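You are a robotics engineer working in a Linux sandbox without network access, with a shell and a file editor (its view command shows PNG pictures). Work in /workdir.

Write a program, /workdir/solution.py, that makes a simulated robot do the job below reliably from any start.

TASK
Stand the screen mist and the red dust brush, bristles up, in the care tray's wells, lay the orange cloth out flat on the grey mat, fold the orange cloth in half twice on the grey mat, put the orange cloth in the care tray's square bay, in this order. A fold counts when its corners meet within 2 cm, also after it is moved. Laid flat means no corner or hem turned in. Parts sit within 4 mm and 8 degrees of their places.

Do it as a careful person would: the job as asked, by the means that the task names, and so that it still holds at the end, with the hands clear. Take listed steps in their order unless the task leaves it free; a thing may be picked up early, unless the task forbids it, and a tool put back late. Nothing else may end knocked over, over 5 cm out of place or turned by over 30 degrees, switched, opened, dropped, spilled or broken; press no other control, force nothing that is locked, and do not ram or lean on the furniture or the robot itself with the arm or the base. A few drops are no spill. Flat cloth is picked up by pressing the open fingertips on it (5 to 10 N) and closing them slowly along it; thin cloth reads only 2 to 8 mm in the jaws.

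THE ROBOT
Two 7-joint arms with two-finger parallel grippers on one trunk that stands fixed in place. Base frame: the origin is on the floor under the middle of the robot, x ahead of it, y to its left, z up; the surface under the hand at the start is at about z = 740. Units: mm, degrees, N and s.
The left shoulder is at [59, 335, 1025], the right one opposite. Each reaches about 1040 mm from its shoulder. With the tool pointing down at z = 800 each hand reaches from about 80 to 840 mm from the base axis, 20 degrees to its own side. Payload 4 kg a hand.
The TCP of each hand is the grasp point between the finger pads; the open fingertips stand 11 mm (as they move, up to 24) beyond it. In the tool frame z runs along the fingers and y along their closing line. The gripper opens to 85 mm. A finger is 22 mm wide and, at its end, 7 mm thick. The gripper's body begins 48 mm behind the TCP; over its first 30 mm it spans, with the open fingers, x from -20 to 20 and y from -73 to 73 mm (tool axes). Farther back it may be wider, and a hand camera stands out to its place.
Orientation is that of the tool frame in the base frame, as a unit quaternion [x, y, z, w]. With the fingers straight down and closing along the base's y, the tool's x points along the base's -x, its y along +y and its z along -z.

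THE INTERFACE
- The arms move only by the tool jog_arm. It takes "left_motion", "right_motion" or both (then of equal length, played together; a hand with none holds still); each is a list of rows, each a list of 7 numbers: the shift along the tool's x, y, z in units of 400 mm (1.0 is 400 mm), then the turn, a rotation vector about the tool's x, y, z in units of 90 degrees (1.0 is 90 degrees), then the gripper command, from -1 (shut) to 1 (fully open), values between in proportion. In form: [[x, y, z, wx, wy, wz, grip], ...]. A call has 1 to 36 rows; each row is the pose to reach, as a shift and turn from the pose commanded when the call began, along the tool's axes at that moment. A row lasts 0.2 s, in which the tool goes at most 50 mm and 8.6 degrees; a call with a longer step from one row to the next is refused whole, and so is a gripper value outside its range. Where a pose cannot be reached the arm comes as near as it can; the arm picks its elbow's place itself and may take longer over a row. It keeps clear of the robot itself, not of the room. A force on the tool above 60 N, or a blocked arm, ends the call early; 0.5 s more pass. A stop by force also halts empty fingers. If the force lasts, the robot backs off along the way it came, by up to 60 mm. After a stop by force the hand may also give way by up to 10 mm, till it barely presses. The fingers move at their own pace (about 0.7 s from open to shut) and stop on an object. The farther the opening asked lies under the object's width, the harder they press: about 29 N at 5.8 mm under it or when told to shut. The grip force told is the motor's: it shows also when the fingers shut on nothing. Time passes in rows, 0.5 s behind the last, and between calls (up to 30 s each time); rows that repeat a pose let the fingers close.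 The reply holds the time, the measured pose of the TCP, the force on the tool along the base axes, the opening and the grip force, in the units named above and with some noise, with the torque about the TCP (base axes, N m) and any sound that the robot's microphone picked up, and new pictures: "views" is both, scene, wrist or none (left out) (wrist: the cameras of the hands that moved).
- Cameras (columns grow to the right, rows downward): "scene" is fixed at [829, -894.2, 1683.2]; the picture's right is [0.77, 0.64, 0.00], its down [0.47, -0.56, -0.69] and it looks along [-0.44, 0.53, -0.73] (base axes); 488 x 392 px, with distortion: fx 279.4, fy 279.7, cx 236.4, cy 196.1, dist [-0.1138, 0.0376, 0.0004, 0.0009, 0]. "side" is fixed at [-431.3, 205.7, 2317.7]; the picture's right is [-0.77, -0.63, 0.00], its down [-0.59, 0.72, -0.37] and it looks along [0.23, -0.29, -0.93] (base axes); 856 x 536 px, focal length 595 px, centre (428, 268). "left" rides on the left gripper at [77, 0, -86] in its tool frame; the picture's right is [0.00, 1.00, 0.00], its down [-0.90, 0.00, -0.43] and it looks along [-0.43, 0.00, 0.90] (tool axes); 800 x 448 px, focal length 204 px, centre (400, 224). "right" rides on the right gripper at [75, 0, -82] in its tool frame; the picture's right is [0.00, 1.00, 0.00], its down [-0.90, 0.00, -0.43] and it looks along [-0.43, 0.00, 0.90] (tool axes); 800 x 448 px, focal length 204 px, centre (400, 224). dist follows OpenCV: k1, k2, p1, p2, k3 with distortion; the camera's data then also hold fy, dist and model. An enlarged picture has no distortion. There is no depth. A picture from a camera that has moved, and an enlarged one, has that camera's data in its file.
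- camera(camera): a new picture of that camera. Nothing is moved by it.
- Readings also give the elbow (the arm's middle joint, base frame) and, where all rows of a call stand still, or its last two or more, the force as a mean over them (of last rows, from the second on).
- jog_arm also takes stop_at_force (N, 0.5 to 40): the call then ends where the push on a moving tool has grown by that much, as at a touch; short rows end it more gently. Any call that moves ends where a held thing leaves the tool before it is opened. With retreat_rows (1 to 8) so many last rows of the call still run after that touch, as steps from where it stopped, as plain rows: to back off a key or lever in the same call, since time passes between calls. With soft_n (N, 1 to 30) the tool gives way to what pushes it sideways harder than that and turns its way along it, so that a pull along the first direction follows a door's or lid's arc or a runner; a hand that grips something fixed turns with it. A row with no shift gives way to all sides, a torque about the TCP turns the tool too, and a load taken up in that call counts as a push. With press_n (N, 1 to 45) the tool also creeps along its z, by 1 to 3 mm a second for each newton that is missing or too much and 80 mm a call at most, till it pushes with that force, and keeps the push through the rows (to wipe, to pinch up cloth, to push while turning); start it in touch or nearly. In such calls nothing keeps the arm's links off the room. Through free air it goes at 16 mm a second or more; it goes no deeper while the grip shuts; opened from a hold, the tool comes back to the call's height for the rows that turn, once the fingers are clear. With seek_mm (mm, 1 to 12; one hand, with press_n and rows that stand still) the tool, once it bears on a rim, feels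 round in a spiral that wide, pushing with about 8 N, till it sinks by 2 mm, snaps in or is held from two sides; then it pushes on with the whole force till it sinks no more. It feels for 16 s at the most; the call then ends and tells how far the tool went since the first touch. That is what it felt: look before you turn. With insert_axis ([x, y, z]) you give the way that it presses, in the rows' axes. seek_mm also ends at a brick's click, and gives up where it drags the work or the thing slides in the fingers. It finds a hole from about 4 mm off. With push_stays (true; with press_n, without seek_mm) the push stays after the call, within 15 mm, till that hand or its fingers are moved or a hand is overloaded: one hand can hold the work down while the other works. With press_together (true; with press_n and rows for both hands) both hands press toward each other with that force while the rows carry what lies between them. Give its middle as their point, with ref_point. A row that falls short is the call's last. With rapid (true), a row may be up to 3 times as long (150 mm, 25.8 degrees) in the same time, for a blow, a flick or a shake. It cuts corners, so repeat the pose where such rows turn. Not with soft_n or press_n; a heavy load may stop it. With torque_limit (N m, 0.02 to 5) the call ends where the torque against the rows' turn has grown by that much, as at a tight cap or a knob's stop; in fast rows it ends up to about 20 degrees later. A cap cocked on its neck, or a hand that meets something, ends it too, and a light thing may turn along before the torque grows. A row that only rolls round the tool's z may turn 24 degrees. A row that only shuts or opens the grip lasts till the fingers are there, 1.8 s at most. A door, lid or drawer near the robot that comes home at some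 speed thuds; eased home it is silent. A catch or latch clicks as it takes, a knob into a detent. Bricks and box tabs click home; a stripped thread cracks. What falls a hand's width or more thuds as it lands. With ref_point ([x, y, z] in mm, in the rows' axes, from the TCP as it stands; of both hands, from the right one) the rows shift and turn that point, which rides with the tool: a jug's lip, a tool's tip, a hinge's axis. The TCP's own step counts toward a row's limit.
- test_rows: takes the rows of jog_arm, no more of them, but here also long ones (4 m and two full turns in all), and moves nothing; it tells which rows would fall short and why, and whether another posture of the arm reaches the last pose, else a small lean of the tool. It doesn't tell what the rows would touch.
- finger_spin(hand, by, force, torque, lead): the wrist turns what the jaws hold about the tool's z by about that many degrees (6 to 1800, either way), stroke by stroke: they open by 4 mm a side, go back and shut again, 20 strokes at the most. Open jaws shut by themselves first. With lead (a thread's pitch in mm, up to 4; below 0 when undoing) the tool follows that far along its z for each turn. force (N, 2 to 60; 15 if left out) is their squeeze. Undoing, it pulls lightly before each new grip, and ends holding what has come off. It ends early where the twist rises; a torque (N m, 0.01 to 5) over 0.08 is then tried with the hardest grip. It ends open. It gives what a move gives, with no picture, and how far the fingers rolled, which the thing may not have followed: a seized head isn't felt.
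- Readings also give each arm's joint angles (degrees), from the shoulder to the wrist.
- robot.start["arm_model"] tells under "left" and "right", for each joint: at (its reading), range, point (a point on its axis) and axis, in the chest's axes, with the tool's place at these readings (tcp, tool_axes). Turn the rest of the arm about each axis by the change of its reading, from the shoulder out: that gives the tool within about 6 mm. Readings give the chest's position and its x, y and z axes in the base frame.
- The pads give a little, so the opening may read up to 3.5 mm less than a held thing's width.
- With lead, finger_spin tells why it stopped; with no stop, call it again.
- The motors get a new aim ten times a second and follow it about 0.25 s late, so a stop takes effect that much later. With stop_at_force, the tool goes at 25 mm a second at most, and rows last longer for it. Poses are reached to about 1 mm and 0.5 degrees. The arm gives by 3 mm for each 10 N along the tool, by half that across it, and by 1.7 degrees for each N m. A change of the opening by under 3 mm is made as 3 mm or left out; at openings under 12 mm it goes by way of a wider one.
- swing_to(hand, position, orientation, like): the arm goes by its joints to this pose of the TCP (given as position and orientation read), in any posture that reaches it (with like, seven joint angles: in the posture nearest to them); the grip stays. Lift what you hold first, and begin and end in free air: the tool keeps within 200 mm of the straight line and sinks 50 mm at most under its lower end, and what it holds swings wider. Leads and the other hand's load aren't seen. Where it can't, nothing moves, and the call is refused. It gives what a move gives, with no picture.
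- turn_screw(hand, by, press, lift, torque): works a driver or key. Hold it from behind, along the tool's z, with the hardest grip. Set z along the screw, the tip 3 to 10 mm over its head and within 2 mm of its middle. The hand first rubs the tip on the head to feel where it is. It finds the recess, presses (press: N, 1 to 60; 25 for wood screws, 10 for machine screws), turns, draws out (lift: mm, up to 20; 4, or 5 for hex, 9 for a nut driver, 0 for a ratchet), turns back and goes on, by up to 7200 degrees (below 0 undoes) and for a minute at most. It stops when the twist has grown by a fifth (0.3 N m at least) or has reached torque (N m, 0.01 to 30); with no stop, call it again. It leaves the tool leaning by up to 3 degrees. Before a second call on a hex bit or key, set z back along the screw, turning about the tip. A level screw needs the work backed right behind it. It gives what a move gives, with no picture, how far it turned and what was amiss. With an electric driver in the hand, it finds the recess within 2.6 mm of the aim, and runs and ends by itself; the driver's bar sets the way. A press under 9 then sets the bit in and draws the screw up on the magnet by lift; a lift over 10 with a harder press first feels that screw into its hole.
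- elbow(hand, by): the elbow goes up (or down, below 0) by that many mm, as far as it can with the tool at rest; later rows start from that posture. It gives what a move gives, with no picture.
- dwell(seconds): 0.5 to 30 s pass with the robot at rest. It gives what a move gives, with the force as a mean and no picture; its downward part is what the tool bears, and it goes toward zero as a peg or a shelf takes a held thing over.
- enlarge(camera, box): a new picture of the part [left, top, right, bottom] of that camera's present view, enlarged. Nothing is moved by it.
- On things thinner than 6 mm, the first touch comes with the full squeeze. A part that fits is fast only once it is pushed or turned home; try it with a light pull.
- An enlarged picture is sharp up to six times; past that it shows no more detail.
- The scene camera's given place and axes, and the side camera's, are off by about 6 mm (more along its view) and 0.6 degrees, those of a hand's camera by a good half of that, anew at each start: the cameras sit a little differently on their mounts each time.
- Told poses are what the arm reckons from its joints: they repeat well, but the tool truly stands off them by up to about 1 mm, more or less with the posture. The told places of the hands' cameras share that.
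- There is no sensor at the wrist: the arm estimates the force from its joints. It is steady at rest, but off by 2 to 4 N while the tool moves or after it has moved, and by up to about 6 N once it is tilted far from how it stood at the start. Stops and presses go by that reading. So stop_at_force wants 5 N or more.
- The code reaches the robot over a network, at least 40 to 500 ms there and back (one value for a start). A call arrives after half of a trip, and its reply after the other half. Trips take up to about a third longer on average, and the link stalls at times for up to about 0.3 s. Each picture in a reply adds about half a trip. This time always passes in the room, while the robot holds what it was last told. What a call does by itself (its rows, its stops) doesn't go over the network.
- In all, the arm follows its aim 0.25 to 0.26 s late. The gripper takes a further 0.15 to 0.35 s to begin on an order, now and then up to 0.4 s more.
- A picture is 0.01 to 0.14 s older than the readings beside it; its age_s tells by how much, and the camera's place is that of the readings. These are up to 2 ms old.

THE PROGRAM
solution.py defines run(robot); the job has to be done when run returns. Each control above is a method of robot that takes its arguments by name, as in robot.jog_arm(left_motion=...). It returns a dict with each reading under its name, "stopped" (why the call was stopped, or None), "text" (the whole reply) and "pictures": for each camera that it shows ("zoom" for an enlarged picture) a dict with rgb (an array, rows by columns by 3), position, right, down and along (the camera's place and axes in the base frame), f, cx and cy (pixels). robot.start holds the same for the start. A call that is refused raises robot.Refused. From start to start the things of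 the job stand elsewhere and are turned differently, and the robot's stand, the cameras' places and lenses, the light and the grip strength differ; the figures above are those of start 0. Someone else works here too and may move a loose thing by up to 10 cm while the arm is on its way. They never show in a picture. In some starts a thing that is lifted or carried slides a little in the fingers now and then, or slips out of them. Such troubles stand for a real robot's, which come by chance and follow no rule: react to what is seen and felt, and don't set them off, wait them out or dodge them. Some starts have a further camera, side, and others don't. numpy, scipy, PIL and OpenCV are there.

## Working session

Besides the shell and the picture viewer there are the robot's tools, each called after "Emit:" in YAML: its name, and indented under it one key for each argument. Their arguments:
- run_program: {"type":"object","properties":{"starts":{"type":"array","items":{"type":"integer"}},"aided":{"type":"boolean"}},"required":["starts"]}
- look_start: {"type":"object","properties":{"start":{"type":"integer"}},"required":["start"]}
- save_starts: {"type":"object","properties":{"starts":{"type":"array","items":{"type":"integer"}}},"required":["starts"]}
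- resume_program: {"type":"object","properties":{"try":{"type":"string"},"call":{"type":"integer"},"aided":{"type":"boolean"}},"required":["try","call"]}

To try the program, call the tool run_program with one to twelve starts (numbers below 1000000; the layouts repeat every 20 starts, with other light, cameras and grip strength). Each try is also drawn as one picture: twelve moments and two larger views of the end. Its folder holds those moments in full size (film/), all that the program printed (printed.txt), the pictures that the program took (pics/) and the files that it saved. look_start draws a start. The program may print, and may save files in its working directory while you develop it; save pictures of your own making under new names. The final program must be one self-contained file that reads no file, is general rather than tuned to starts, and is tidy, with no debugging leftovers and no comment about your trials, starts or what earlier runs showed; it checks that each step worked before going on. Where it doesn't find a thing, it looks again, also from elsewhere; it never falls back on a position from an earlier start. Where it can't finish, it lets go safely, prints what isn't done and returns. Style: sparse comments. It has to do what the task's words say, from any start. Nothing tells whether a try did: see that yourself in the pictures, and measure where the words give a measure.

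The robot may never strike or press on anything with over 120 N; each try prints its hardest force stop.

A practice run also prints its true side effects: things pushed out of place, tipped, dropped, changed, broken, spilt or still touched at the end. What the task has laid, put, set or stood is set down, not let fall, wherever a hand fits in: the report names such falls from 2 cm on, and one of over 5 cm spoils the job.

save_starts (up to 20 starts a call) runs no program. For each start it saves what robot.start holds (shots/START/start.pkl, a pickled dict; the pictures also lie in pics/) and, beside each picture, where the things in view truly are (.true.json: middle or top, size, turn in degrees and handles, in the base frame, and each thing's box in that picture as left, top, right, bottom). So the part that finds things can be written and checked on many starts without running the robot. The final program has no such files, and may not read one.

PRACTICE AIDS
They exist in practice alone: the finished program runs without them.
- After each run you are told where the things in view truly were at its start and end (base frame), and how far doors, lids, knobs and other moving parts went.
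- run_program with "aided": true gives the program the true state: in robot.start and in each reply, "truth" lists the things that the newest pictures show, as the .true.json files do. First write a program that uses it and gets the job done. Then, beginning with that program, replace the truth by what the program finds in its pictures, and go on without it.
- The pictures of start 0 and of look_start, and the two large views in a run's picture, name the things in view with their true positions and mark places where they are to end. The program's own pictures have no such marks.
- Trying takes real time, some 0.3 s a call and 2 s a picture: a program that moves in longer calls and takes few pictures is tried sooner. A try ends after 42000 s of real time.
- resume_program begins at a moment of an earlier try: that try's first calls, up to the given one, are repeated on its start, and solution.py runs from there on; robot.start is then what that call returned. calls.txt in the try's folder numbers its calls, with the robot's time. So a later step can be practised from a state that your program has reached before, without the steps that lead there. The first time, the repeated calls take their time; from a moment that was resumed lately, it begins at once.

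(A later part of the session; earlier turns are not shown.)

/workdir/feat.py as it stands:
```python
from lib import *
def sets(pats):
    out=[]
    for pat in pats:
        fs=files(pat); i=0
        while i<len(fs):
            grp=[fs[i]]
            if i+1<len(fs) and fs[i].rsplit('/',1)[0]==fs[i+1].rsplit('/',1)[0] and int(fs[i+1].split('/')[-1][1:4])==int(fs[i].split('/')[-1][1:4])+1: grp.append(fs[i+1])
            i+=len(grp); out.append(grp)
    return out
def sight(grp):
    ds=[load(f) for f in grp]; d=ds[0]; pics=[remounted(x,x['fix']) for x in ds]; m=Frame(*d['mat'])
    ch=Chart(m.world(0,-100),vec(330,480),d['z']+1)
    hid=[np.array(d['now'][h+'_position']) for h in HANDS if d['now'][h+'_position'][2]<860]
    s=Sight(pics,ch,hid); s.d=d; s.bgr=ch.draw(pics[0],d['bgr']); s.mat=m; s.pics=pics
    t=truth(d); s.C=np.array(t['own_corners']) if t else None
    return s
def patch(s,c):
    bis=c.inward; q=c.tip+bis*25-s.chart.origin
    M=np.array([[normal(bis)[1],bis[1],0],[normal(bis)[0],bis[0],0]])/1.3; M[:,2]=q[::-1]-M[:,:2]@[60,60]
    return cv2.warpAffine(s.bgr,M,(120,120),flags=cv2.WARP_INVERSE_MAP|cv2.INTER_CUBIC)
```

View /workdir/tmp/a.png

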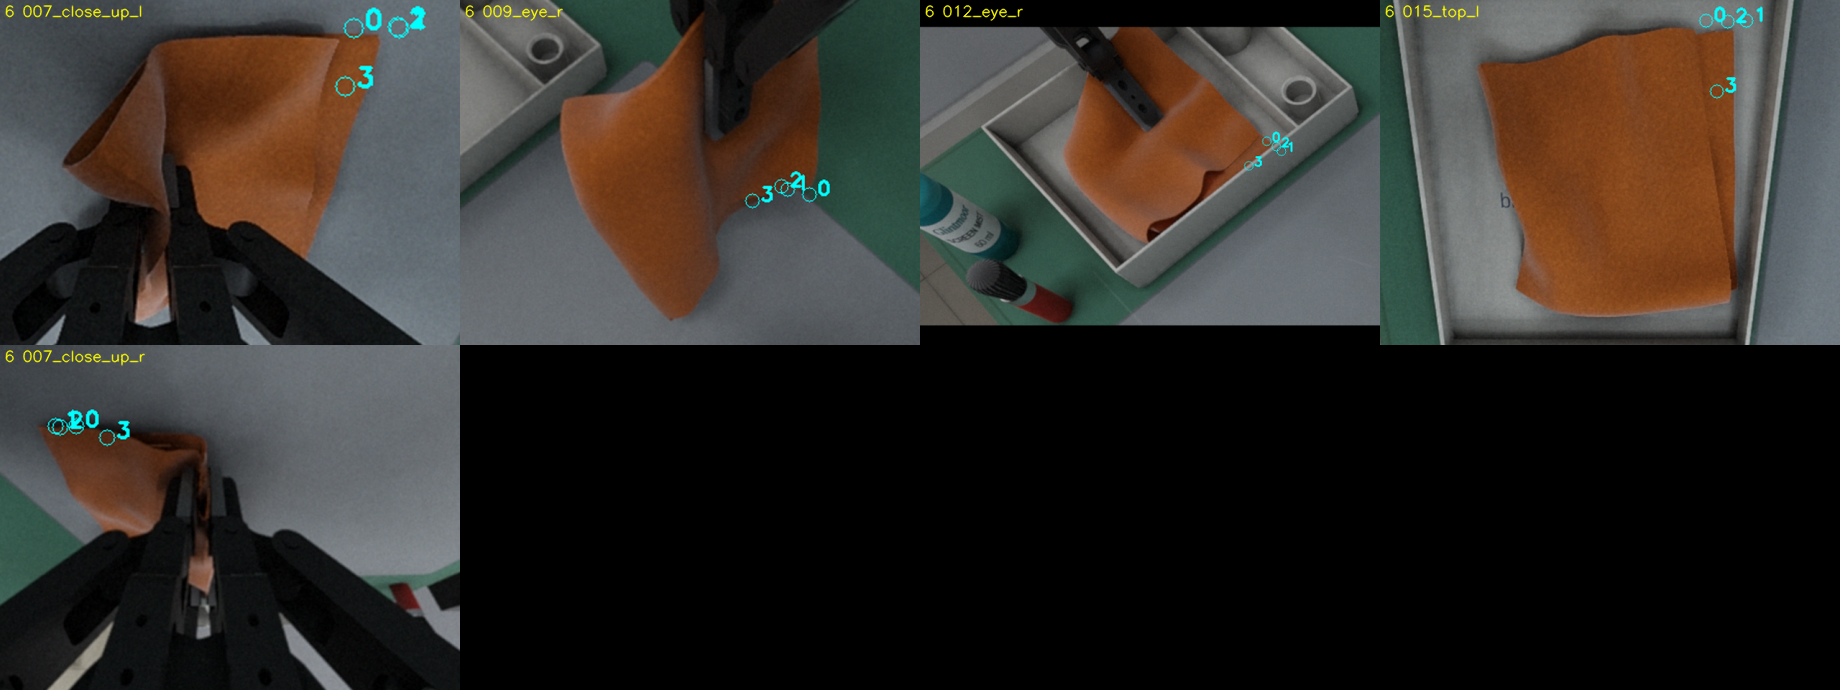

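```bash
cd /workdir && ls runs/013_start6/ runs/012_start6 | head -70 | tr '\n' ' '; echo; cut -c1-215 runs/013_start6/log.txt | head -30; grep -n "lay_flat" runs/012_start*/log.txt | grep ">>" | tr '\n' ' '
```

```text
runs/012_start6: calls.txt film film.png k004_survey_l.pkl k005_survey_r.pkl k007_survey_l.pkl k008_survey_r.pkl k010_survey_l.pkl k011_survey_r.pkl k013_survey_l.pkl k014_survey_r.pkl k016_look_l.pkl k017_look_r.pkl k027_look_l.pkl k039_look_l.pkl k051_look_l.pkl k052_look_r.pkl k062_look_l.pkl k063_look_r.pkl k077_look_l.pkl k078_look_r.pkl k086_look_l.pkl k087_look_r.pkl k097_look_l.pkl k109_look_l.pkl k110_look_r.pkl k120_look_l.pkl k132_look_l.pkl k144_look_l.pkl k145_look_r.pkl log.txt pics printed.txt solution.py  runs/013_start6/: calls.txt film film.png k002_look_l.pkl k003_look_r.pkl k010_look_l.pkl k011_look_r.pkl k017_close_up_l.pkl k018_close_up_r.pkl k024_look_l.pkl k025_look_r.pkl k032_close_up_l.pkl k033_trial_r.pkl log.txt pics printed.txt solution.py 
resume keys ['stopped', 'text', 'time_s', 'left_position', 'left_orientation', 'left_contact_force', 'left_ft_torque', 'left_grip_width', 'left_grip_force', 'left_joint angles', 'left_elbow', 'right_position', 'righ
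resumed 012_start6:76
TICKET 0
#1 170.9s/1678 jog_ look<box | l [427,144,1060] [0,8,0] w85.1 F[-1,-2,0] | r [428,-186,1060] [0,8,0] w85.1 F[-1,-2,0] C[[676,152,743],[402,150,741],[400,-139,741],[677,-131,741]] 0.93
#2 Nones/1680 enla look<box C[[676,152,743],[402,150,741],[400,-139,741],[677,-131,741]] 0.93
#3 Nones/1682 enla look<box C[[676,152,743],[402,150,741],[400,-139,741],[677,-131,741]] 0.93
START [542, 6] 0 [139, 148] 0.94 [[676, 152, 743], [402, 150, 741], [400, -139, 741], [677, -131, 741]] 0.93
#4 175.6s/1695 jog_ touch_down<ease | l [433,136,811] [-90,0,0] w45.2 F[0,1,1] | r [432,-124,811] [90,0,0] w45.2 F[0,-1,-4] C[[676,152,743],[402,150,741],[400,-139,741],[677,-131,741]] 0.93
#5 177.5s/1704 jog_ touch_down<ease | l [433,136,767] [-90,0,0] w45.2 F[1,0,-1] | r [433,-124,767] [90,0,0] w45.2 F[0,1,-1] C[[676,152,743],[402,150,741],[400,-139,741],[677,-131,741]] 0.93
#6 178.9s/1715 jog_ touch_down<ease | l [434,136,763] [-90,0,0] w45.5 F[-1,1,7] T-0.25 r-0.2 | r [434,-124,763] [90,0,0] w45.5 F[-1,0,7] T-0.13 r0.2 C[[676,152,743],[402,149,741],[401,-139,740],[677,-131,741]] 0.93
#7 181.0s/1737 jog_ ease | l [421,135,757] [-90,0,1] w70.4 F[1,0,5] T0.03 r0.7 | r [423,-124,757] [90,0,0] w71.3 F[1,0,6] T-0.47 r-0.5 C[[676,152,743],[391,149,741],[391,-138,741],[677,-131,741]] 0.96
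#8 182.2s/1745 jog_ ease | l [421,136,794] [-90,0,0] w70.0 F[0,0,0] | r [421,-124,794] [90,0,0] w70.0 F[-1,-1,-1] C[[676,152,743],[391,149,741],[391,-138,741],[677,-131,741]] 0.96
#9 185.8s/1754 jog_ look<box | l [428,143,1060] [0,8,0] w84.8 F[0,-2,-1] | r [428,-186,1060] [0,8,0] w85.1 F[0,-2,-3] C[[676,152,743],[391,149,741],[391,-138,741],[677,-131,741]] 0.96
#10 Nones/1756 enla look<box C[[676,152,743],[391,149,741],[391,-138,741],[677,-131,741]] 0.96
#11 Nones/1758 enla look<box C[[676,152,743],[391,149,741],[391,-138,741],[677,-131,741]] 0.96
EASED [537, 6] 0 [144, 148] 0.96 [[676, 152, 743], [391, 149, 741], [391, -138, 741], [677, -131, 741]] 0.96
   PINCH left start [537, 140] out 0 span 56 share 0.5 tilt [-89.97298462   0.           0.        ]
   PINCH right start [537, -128] out 0 span 56 share 0.5 tilt [90.02701538  0.          0.        ]
#12 189.6s/1766 jog_ pinch | l [536,140,809] [-90,0,0] w56.0 F[0,0,0] | r [536,-129,809] [90,0,0] w56.0 F[-1,0,-1] C[[676,152,743],[391,149,741],[391,-138,741],[677,-131,741]] 0.96
#13 190.9s/1772 jog_ pinch | l [536,140,763] [-90,0,0] w56.0 F[1,1,0] | r [536,-128,763] [90,0,0] w56.0 F[0,1,0] C[[676,152,743],[391,149,741],[391,-138,741],[677,-131,741]] 0.96
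#14 192.3s/1784 jog_ pinch | l [537,140,761] [-90,0,0] w56.9 F[-1,3,11] T-0.44 r0.2 | r [536,-128,762] [90,0,0] w56.3 F[-2,-2,9] T0.08 r-0.2 C[[676,152,743],[391,149,741],[391,-138,741],[677,-131,741]] 0.95
#15 202.9s/1918 jog_ pinch | l [535,138,766] [-90,0,0] w6.5 F[-5,2,9] T-0.19 r0.0 | r [536,-127,766] [90,1,0] w6.5 F[-2,-1,9] T0.07 r-0.2 C[[654,156,741],[401,151,741],[403,-143,741],[656,-134,741]] 0.87
#16 204.6s/1940 jog_ pinch | l [536,140,781] [-90,0,0] w2.0 F[0,0,-1] | r [536,-128,779] [90,0,0] w2.0 F[0,-1,-1] C[[655,156,741],[408,153,741],[407,-143,741],[656,-134,741]] 0.87
>> pinch True
#17 Nones/1943 came close_up C[[655,156,741],[408,153,741],[407,-143,741],[656,-134,741]] 0.87
#18 Nones/1947 came close_up C[[655,156,741],[408,153,741],[407,-143,741],[656,-134,741]] 0.87
#19 206.9s/1972 jog_ carry<lay_ridge | l [536,139,886] [-90,0,0] w2.0 F[-1,1,0] | r [537,-128,885] [90,0,0] w2.0 F[0,0,-1] C[[579,153,744],[497,153,741],[495,-145,741],[573,-133,741]] 0.31
#20 208.5s/1992 jog_ carry<lay_ridge | l [618,138,905] [-90,0,0] w2.0 F[0,1,0] | r [618,-130,905] [90,0,0] w2.0 F[0,1,-1] C[[615,151,752],[606,151,751],[596,-146,752],[599,-128,756]] 0.12
#21 211.5s/2035 jog_ carry<lay_ridge | l [467,137,769] [-90,0,0] w2.0 F[2,0,1] | r [468,-130,769] [90,0,0] w2.0 F[0,-1,0] C[[593,151,741],[596,150,741],[596,-148,741],[595,-136,742]] 0.49
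#22 214.5s/2061 jog_ lay_ridge | l [411,137,819] [-90,0,0] w50.4 F[1,0,-1] | r [413,-130,819] [90,0,0] w50.4 F[-1,0,-1] C[[589,152,741],[592,151,741],[593,-148,741],[591,-136,742]] 0.51
runs/012_start0/log.txt:20:>> lay_flat None runs/012_start0/log.txt:57:>> lay_flat None runs/012_start0/log.txt:78:>> lay_flat None runs/012_start0/log.txt:115:>> lay_flat True runs/012_start0/log.txt:133:>> lay_flat None runs/012_start1/log.txt:20:>> lay_flat None runs/012_start1/log.txt:69:>> lay_flat True runs/012_start1/log.txt:100:>> lay_flat None runs/012_start1/log.txt:134:>> lay_flat None runs/012_start11/log.txt:20:>> lay_flat None runs/012_start11/log.txt:124:>> lay_flat True runs/012_start11/log.txt:142:>> lay_flat None runs/012_start12/log.txt:20:>> lay_flat None runs/012_start12/log.txt:66:>> lay_flat None runs/012_start12/log.txt:87:>> lay_flat None runs/012_start12/log.txt:108:>> lay_flat None runs/012_start12/log.txt:129:>> lay_flat None runs/012_start12/log.txt:150:>> lay_flat None runs/012_start12/log.txt:171:>> lay_flat None runs/012_start12/log.txt:192:>> lay_flat None runs/012_start14/log.txt:20:>> lay_flat None runs/012_start14/log.txt:69:>> lay_flat None runs/012_start14/log.txt:128:>> lay_flat None runs/012_start14/log.txt:174:>> lay_flat None runs/012_start14/log.txt:192:>> lay_flat None runs/012_start16/log.txt:20:>> lay_flat None runs/012_start16/log.txt:53:>> lay_flat None runs/012_start16/log.txt:74:>> lay_flat None runs/012_start16/log.txt:95:>> lay_flat None runs/012_start16/log.txt:116:>> lay_flat None runs/012_start16/log.txt:134:>> lay_flat None runs/012_start16/log.txt:155:>> lay_flat None runs/012_start16/log.txt:176:>> lay_flat None runs/012_start16/log.txt:194:>> lay_flat None runs/012_start19/log.txt:20:>> lay_flat None runs/012_start19/log.txt:38:>>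 lay_flat None runs/012_start19/log.txt:75:>> lay_flat None runs/012_start19/log.txt:96:>> lay_flat None runs/012_start19/log.txt:117:>> lay_flat None runs/012_start19/log.txt:166:>> lay_flat None runs/012_start3/log.txt:20:>> lay_flat None runs/012_start3/log.txt:53:>> lay_flat None runs/012_start3/log.txt:87:>> lay_flat None runs/012_start3/log.txt:99:>> lay_flat None runs/012_start3/log.txt:111:>> lay_flat None runs/012_start3/log.txt:132:>> lay_flat None runs/012_start3/log.txt:150:>> lay_flat None runs/012_start3/log.txt:171:>> lay_flat None runs/012_start3/log.txt:192:>> lay_flat None runs/012_start3/log.txt:213:>> lay_flat None runs/012_start4/log.txt:20:>> lay_flat None runs/012_start4/log.txt:85:>> lay_flat True runs/012_start4/log.txt:116:>> lay_flat None runs/012_start5/log.txt:20:>> lay_flat None runs/012_start5/log.txt:92:>> lay_flat None runs/012_start5/log.txt:126:>> lay_flat None runs/012_start5/log.txt:144:>> lay_flat None runs/012_start6/log.txt:20:>> lay_flat None runs/012_start6/log.txt:98:>> lay_flat True runs/012_start6/log.txt:114:>> lay_flat None runs/012_start6/log.txt:147:>> lay_flat None runs/012_start8/log.txt:20:>> lay_flat None runs/012_start8/log.txt:82:>> lay_flat None runs/012_start8/log.txt:114:>> lay_flat None runs/012_start8/log.txt:147:>> lay_flat None 
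```

```bash
cd /workdir && grep -B16 -A4 ">> lay_flat True" runs/012_start6/log.txt | cut -c1-215 | head -44; cat tv.py | head -40
```

```text
   PINCH left start [606, 125] out 155 span 58.0 share 1.0 tilt [65.4986185  0.         0.       ]
   PINCH right start [463, -108] out 152 span 58.0 share 1.0 tilt [62.64309831  0.          0.        ]
#64 141.0s/1069 jog_ pinch<lay_flat | l [607,126,809] [66,0,0] w58.3 F[1,0,-1] | r [463,-108,809] [62,0,0] w58.0 F[-1,2,0] C[[772,75,741],[578,151,741],[427,-99,741],[675,-118,741]] 0.82
#65 142.2s/1076 jog_ pinch<lay_flat | l [606,125,763] [66,0,0] w58.3 F[1,0,0] | r [462,-108,763] [63,0,0] w58.0 F[-1,0,-2] C[[772,75,741],[578,151,741],[427,-99,741],[675,-118,741]] 0.82
#66 143.6s/1090 jog_ pinch<lay_flat | l [606,124,760] [66,0,0] w58.9 F[-2,0,8] T0.11 r-0.2 | r [463,-108,760] [63,0,0] w58.9 F[-2,-3,10] T0.17 r0.2 C[[772,75,741],[578,151,741],[427,-98,740],[675,-118,741]] 0.82
#67 147.1s/1128 jog_ pinch<lay_flat | l [632,113,766] [65,0,0] w4.9 F[-4,2,10] T0.28 r-0.1 | r [487,-119,766] [63,1,0] w7.6 F[-3,0,9] T0.18 r0.2 C[[772,75,741],[619,134,740],[466,-117,740],[675,-118,741]] 0.71
#68 148.8s/1153 jog_ pinch<lay_flat | l [632,113,780] [65,0,0] w2.0 F[1,1,0] | r [488,-121,780] [63,0,0] w2.0 F[-1,1,-3] C[[772,75,741],[627,127,741],[473,-123,741],[675,-118,741]] 0.68
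>> pinch True
#69 151.5s/1188 jog_ carry<lay_flat | l [457,140,1051] [90,0,0] w2.0 F[0,1,0] | r [456,-133,1051] [90,0,0] w2.0 F[1,-2,-1] C[[464,153,789],[448,151,1010],[442,-142,1013],[449,-114,791]] 0.12
#70 153.1s/1208 jog_ stretch<lay_flat | l [457,146,1051] [90,0,0] w2.0 F[1,-3,0] | r [456,-139,1051] [90,0,0] w2.0 F[0,2,-1] C[[454,151,790],[448,153,1010],[446,-144,1012],[436,-109,793]] 0.07 STOP stopped in row 5 
>> stretch 284
#71 155.8s/1239 jog_ carry<lay_flat | l [743,138,1031] [91,-4,-14] w2.0 F[-1,-1,0] | r [743,-129,1028] [90,4,-13] w2.0 F[-1,-3,-2] C[[738,159,773],[744,143,988],[738,-133,989],[720,-114,769]] 0.13
#72 159.8s/1288 jog_ carry<lay_flat | l [456,142,766] [90,0,0] w2.0 F[-1,0,2] | r [455,-136,768] [90,0,0] w2.0 F[0,0,-1] C[[678,152,743],[437,150,741],[439,-142,741],[680,-129,741]] 0.85
#73 161.2s/1306 jog_ unpinch<lay_flat | l [455,142,766] [90,0,0] w2.0 F[-1,1,5] T-0.05 r-0.0 | r [456,-136,766] [90,0,0] w2.0 F[-4,0,6] T-0.30 r0.1 C[[678,152,743],[437,150,740],[439,-142,741],[680,-129,741]] 0.85
#74 164.4s/1335 jog_ unpinch<lay_flat | l [408,142,759] [90,0,0] w63.5 F[4,1,4] T0.00 r-0.5 | r [410,-136,759] [90,0,-1] w64.4 F[5,-2,5] T-0.23 r-0.8 C[[678,152,743],[402,150,741],[401,-139,741],[680,-129,741]] 0.94
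#75 166.1s/1346 jog_ unpinch<lay_flat | l [407,142,787] [90,0,0] w62.8 F[0,0,-2] | r [406,-137,785] [90,0,0] w63.2 F[-1,0,-1] C[[676,152,743],[402,150,741],[400,-139,741],[677,-131,741]] 0.93
>> lay_flat True
#76 169.7s/1357 jog_ look<spread | l [427,144,1060] [0,8,0] w85.1 F[-1,-1,0] | r [427,-184,1060] [0,8,0] w85.1 F[0,-1,-4] C[[676,152,743],[402,150,741],[400,-139,741],[677,-131,741]] 0.93
#77 Nones/1359 enla look<spread C[[676,152,743],[402,150,741],[400,-139,741],[677,-131,741]] 0.93
#78 Nones/1360 enla look<spread C[[676,152,743],[402,150,741],[400,-139,741],[677,-131,741]] 0.93
OPEN 93/93 
# top-down viewer of looks: python3 tv.py cols width 'glob'...
from feat import *
import sys
def top(grp,which=0):
    s=sight(grp); ch=s.chart
    im=ch.draw(s.pics[which if which<len(s.pics) else 0],load(grp[which if which<len(grp) else 0])['bgr']).copy()
    im=np.ascontiguousarray(im[::-1,::-1])
    H,W=im.shape[:2]
    def px(p): q=(np.array(p[:2])-ch.origin); return (int(W-1-q[1]),int(H-1-q[0]))
    for c in s.corners:
        if c.doubt<3:
            col=(0,255,0) if c.doubt<1.15 else (0,0,255)
            cv2.circle(im,px(c.tip),5,col,2); cv2.putText(im,'%.1f'%c.doubt,tuple(np.add(px(c.tip),(6,-6)).tolist()),0,0.8,col,2)
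    if s.C is not None:
        for i,p in enumerate(s.C):
            cv2.drawMarker(im,px(p),(255,255,0),cv2.MARKER_CROSS,12,2); cv2.putText(im,str(i),tuple(np.add(px(p),(6,22)).tolist()),0,0.8,(255,255,0),2)
    return im[70:-70,170:-130],s
if __name__=='__main__':
    gs=sets(sys.argv[3:]); ims=[];lab=[]
    for g in gs:
        try: im,s=top(g)
        except Exception as e: print(g,e); continue
        ims.append(im); lab.append(label(g[0]).split('_')[0]+('' if len(g)>1 else ' held'))
    cv2.imwrite('/workdir/tmp/a.png',mont(ims,int(sys.argv[1]),int(sys.argv[2]),lab))
```

```bash
cd /workdir; ls; wc -l src/*.py; cat build.sh; cat src/const.py; cat src/base.py
```

```text
__pycache__
build.sh
feat.py
kv.py
lib.py
mkresume.py
mock.py
mont.py
pics
runs
shots
solution.py
src
start0
story.py
summ.py
tmp
tv.py
  174 src/base.py
   78 src/bench.py
  393 src/cloth.py
   13 src/const.py
   49 src/dev.py
   22 src/exp1.py
   16 src/exp10.py
    9 src/exp11.py
    6 src/exp12.py
   44 src/exp13.py
   12 src/exp2.py
   19 src/exp3.py
   17 src/exp4.py
   32 src/exp5.py
   58 src/exp6.py
   65 src/exp7.py
   74 src/exp8.py
   89 src/exp9.py
   65 src/fold.py
    6 src/guard.py
   17 src/resume.py
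   75 src/rig.py
  101 src/shape.py
    7 src/t.py
  135 src/vis.py
   71 src/xlib.py
 1647 total
#!/bin/bash
cd /workdir/src; L=""; for f in base const vis shape bench rig tray items cloth fold; do [ -f $f.py ] && L="$L $f.py"; done
cat $L $(for a in "$@"; do echo $a.py; done) > ../solution.py; python3 -m py_compile ../solution.py; date


BENCH_Z = 740.0
MAT_HALF = vec(190, 200)
CLOTH = 290.0


class GiveUp(Exception):
    pass


SPAN, OVERLAP, PRESS, RATE, PULL, ROUNDS = 58.0, 3.0, 9, 6, 18, 30
TAUT, STROKE, BEYOND = 6, 6, 15
import cv2
import numpy as np
from scipy import ndimage, optimize
from scipy.spatial.transform import Rotation

HANDS = ("left", "right")
SIDE = {"left": 1.0, "right": -1.0}
UP = np.array([0.0, 0.0, 1.0])


def vec(*a):
    return np.array(a, float)


def norm(v):
    return float(np.linalg.norm(v))


def unit(v):
    return np.asarray(v, float) / max(norm(v), 1e-9)


def at(xy, z):
    return vec(xy[0], xy[1], z)


def heading(v):
    return float(np.degrees(np.arctan2(v[1], v[0])))


def toward(angle):
    return vec(np.cos(np.radians(angle)), np.sin(np.radians(angle)))


def wrap(angle, period=360.0):
    return (angle + period / 2) % period - period / 2


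def turn_of(tilt):
    """Tool rotation for (yaw, pitch, roll); all zero is fingers down with the camera on the far side."""
    yaw, pitch, roll = (tuple(tilt) + (0.0, 0.0))[:3]
    return Rotation.from_euler("ZXY", [yaw, roll, -pitch], degrees=True) * Rotation.from_euler("x", np.pi)


def tilt_of(rotation):
    yaw, roll, pitch = (rotation * Rotation.from_euler("x", np.pi)).as_euler("ZXY", degrees=True)
    return vec(yaw, -pitch, roll)


class Arm:
    """Kinematics of one arm, from the model that the robot gives."""

    def __init__(self, start, hand):
        model = start["arm_model"][hand]
        chest, axes = np.array(start["chest position"]), np.array(start["chest axes"])
        self.zero = np.array(model["at"])
        self.range = np.array(model["range"])
        self.points = np.array(model["point"]) @ axes + chest
        self.axes = np.array(model["axis"]) @ axes
        self.tcp = np.array(model["tcp"]) @ axes + chest
        self.tool = (np.array(model["tool_axes"]) @ axes).T
        self.shoulder = self.points[1]
        self.length = norm(self.points[3] - self.points[1]) + norm(self.points[5] - self.points[3])
        self.hand_length = norm(self.tcp - self.points[5])
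        self.home = vec(0, 25, 0, 90, 0, 65, 0)

    def forward(self, joints):
        p, tool = self.tcp, self.tool
        turns = Rotation.from_rotvec(self.axes * (joints - self.zero)[:, None], degrees=True).as_matrix()
        for point, turn in zip(self.points[::-1], turns[::-1]):
            p, tool = point + turn @ (p - point), turn @ tool
        return p, tool

    def posture(self, p, tilt):
        """Joint angles near the home posture for a pose, and the miss in mm."""
        goal = turn_of(tilt).as_matrix()

        def miss(q):
            tcp, tool = self.forward(q)
            return np.r_[tcp - p, 200 * (tool - goal).ravel(), 0.02 * (q - self.home)]

        fit = optimize.least_squares(miss, self.home, bounds=(self.range[:, 0] + 2, self.range[:, 1] - 2), max_nfev=40)
        return fit.x, norm(fit.fun[:12])

    def slack(self, p, tilt):
        """How much farther the arm could stretch at this pose."""
        return self.length - norm(p - turn_of(tilt).apply([0, 0, self.hand_length]) - self.shoulder)


class Rig:
    """Moves the hands to poses in the base frame and keeps the newest readings."""

    def __init__(self, robot):
        self.robot = robot
        self.now = dict(robot.start)
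        self.arms = {h: Arm(robot.start, h) for h in HANDS}
        self.opening = {h: 0.0 if self.now[h + "_grip_force"] > 5 else min(85.0, self.width(h)) for h in HANDS}

    def call(self, name, **kw):
        reply = getattr(self.robot, name)(**kw)
        self.now.update(reply)
        return reply

    def pos(self, h):
        return np.array(self.now[h + "_position"], float)

    def rot(self, h):
        return Rotation.from_quat(self.now[h + "_orientation"])

    def tilt(self, h):
        yaw, pitch, roll = tilt_of(self.rot(h))
        return vec(wrap(yaw + 45 * SIDE[h]) - 45 * SIDE[h], pitch, roll)

    def width(self, h):
        return self.now[h + "_grip_width"]

    def force(self, h):
        return np.array(self.now[h + "_contact_force"], float)

    def swing(self, h, p, tilt):
        joints, _ = self.arms[h].posture(p, tilt)
        try:
            self.call("swing_to", hand=h, position=p.tolist(), orientation=turn_of(tilt).as_quat().tolist(),
                      like=joints.tolist())
        except self.robot.Refused:
            return False
        return norm(self.pos(h) - p) < 20

    def plan(self, paths, step, turn):
        """Cuts paths of (position, tilt, opening) into rows that the hands play together; None keeps a value."""
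        last = {h: (self.pos(h), self.tilt(h), self.opening[h]) for h in paths}
        out = {h: [] for h in paths}
        for i in range(max(len(path) for path in paths.values())):
            goal, count = {}, 1
            for h, path in paths.items():
                p, tilt, w = (tuple(path[min(i, len(path) - 1)]) + (None, None))[:3]
                p = last[h][0] if p is None else p
                tilt = last[h][1] if tilt is None else np.r_[tilt, 0, 0][:3]
                goal[h] = (p, tilt, last[h][2] if w is None else w)
                change = np.abs(tilt - last[h][1])
                count = max(count, norm(p - last[h][0]) / step, (np.hypot(*change[:2]) + change[2]) / turn)
            shares = np.linspace(0, 1, int(np.ceil(count)) + 1)[1:]
            for h in paths:
                (p0, t0, _), (p1, t1, w) = last[h], goal[h]
                out[h] += [(p0 + (p1 - p0) * s, t0 + (t1 - t0) * s, w) for s in shares]
            last = goal
        return out

    def run(self, paths, step=48.0, turn=8.2, hold=0, **kw):
        """Plays the paths; tells whether every hand got to the end of its own."""
        plan = {h: rows + rows[-1:] * hold for h, rows in self.plan(paths, step, turn).items()}
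        for i in range(0, len(next(iter(plan.values()))), 36):
            motions = {}
            for h, rows in plan.items():
                p0, back = self.pos(h), self.rot(h).inv()
                motions[h + "_motion"] = [np.r_[back.apply(p - p0) / 400,
                                                (back * turn_of(tilt)).as_rotvec(degrees=True) / 90,
                                                np.clip(w / 42.5 - 1, -1, 1)].tolist()
                                          for p, tilt, w in rows[i:i + 36]]
            try:
                reply = self.call("jog_arm", **motions, **kw)
            except self.robot.Refused:
                return False
            arrived = not reply["stopped"]
            for h, rows in plan.items():
                p, tilt, self.opening[h] = rows[i:i + 36][-1]
                off = np.degrees((self.rot(h).inv() * turn_of(tilt)).magnitude())
                arrived &= "press_n" in kw or (norm(self.pos(h) - p) < 8 and off < 4)
            if not arrived:
                return False
        return True

    def go(self, h, p=None, tilt=None, w=None, **kw):
        return self.run({h: [(p, tilt, w)]}, **kw)
```

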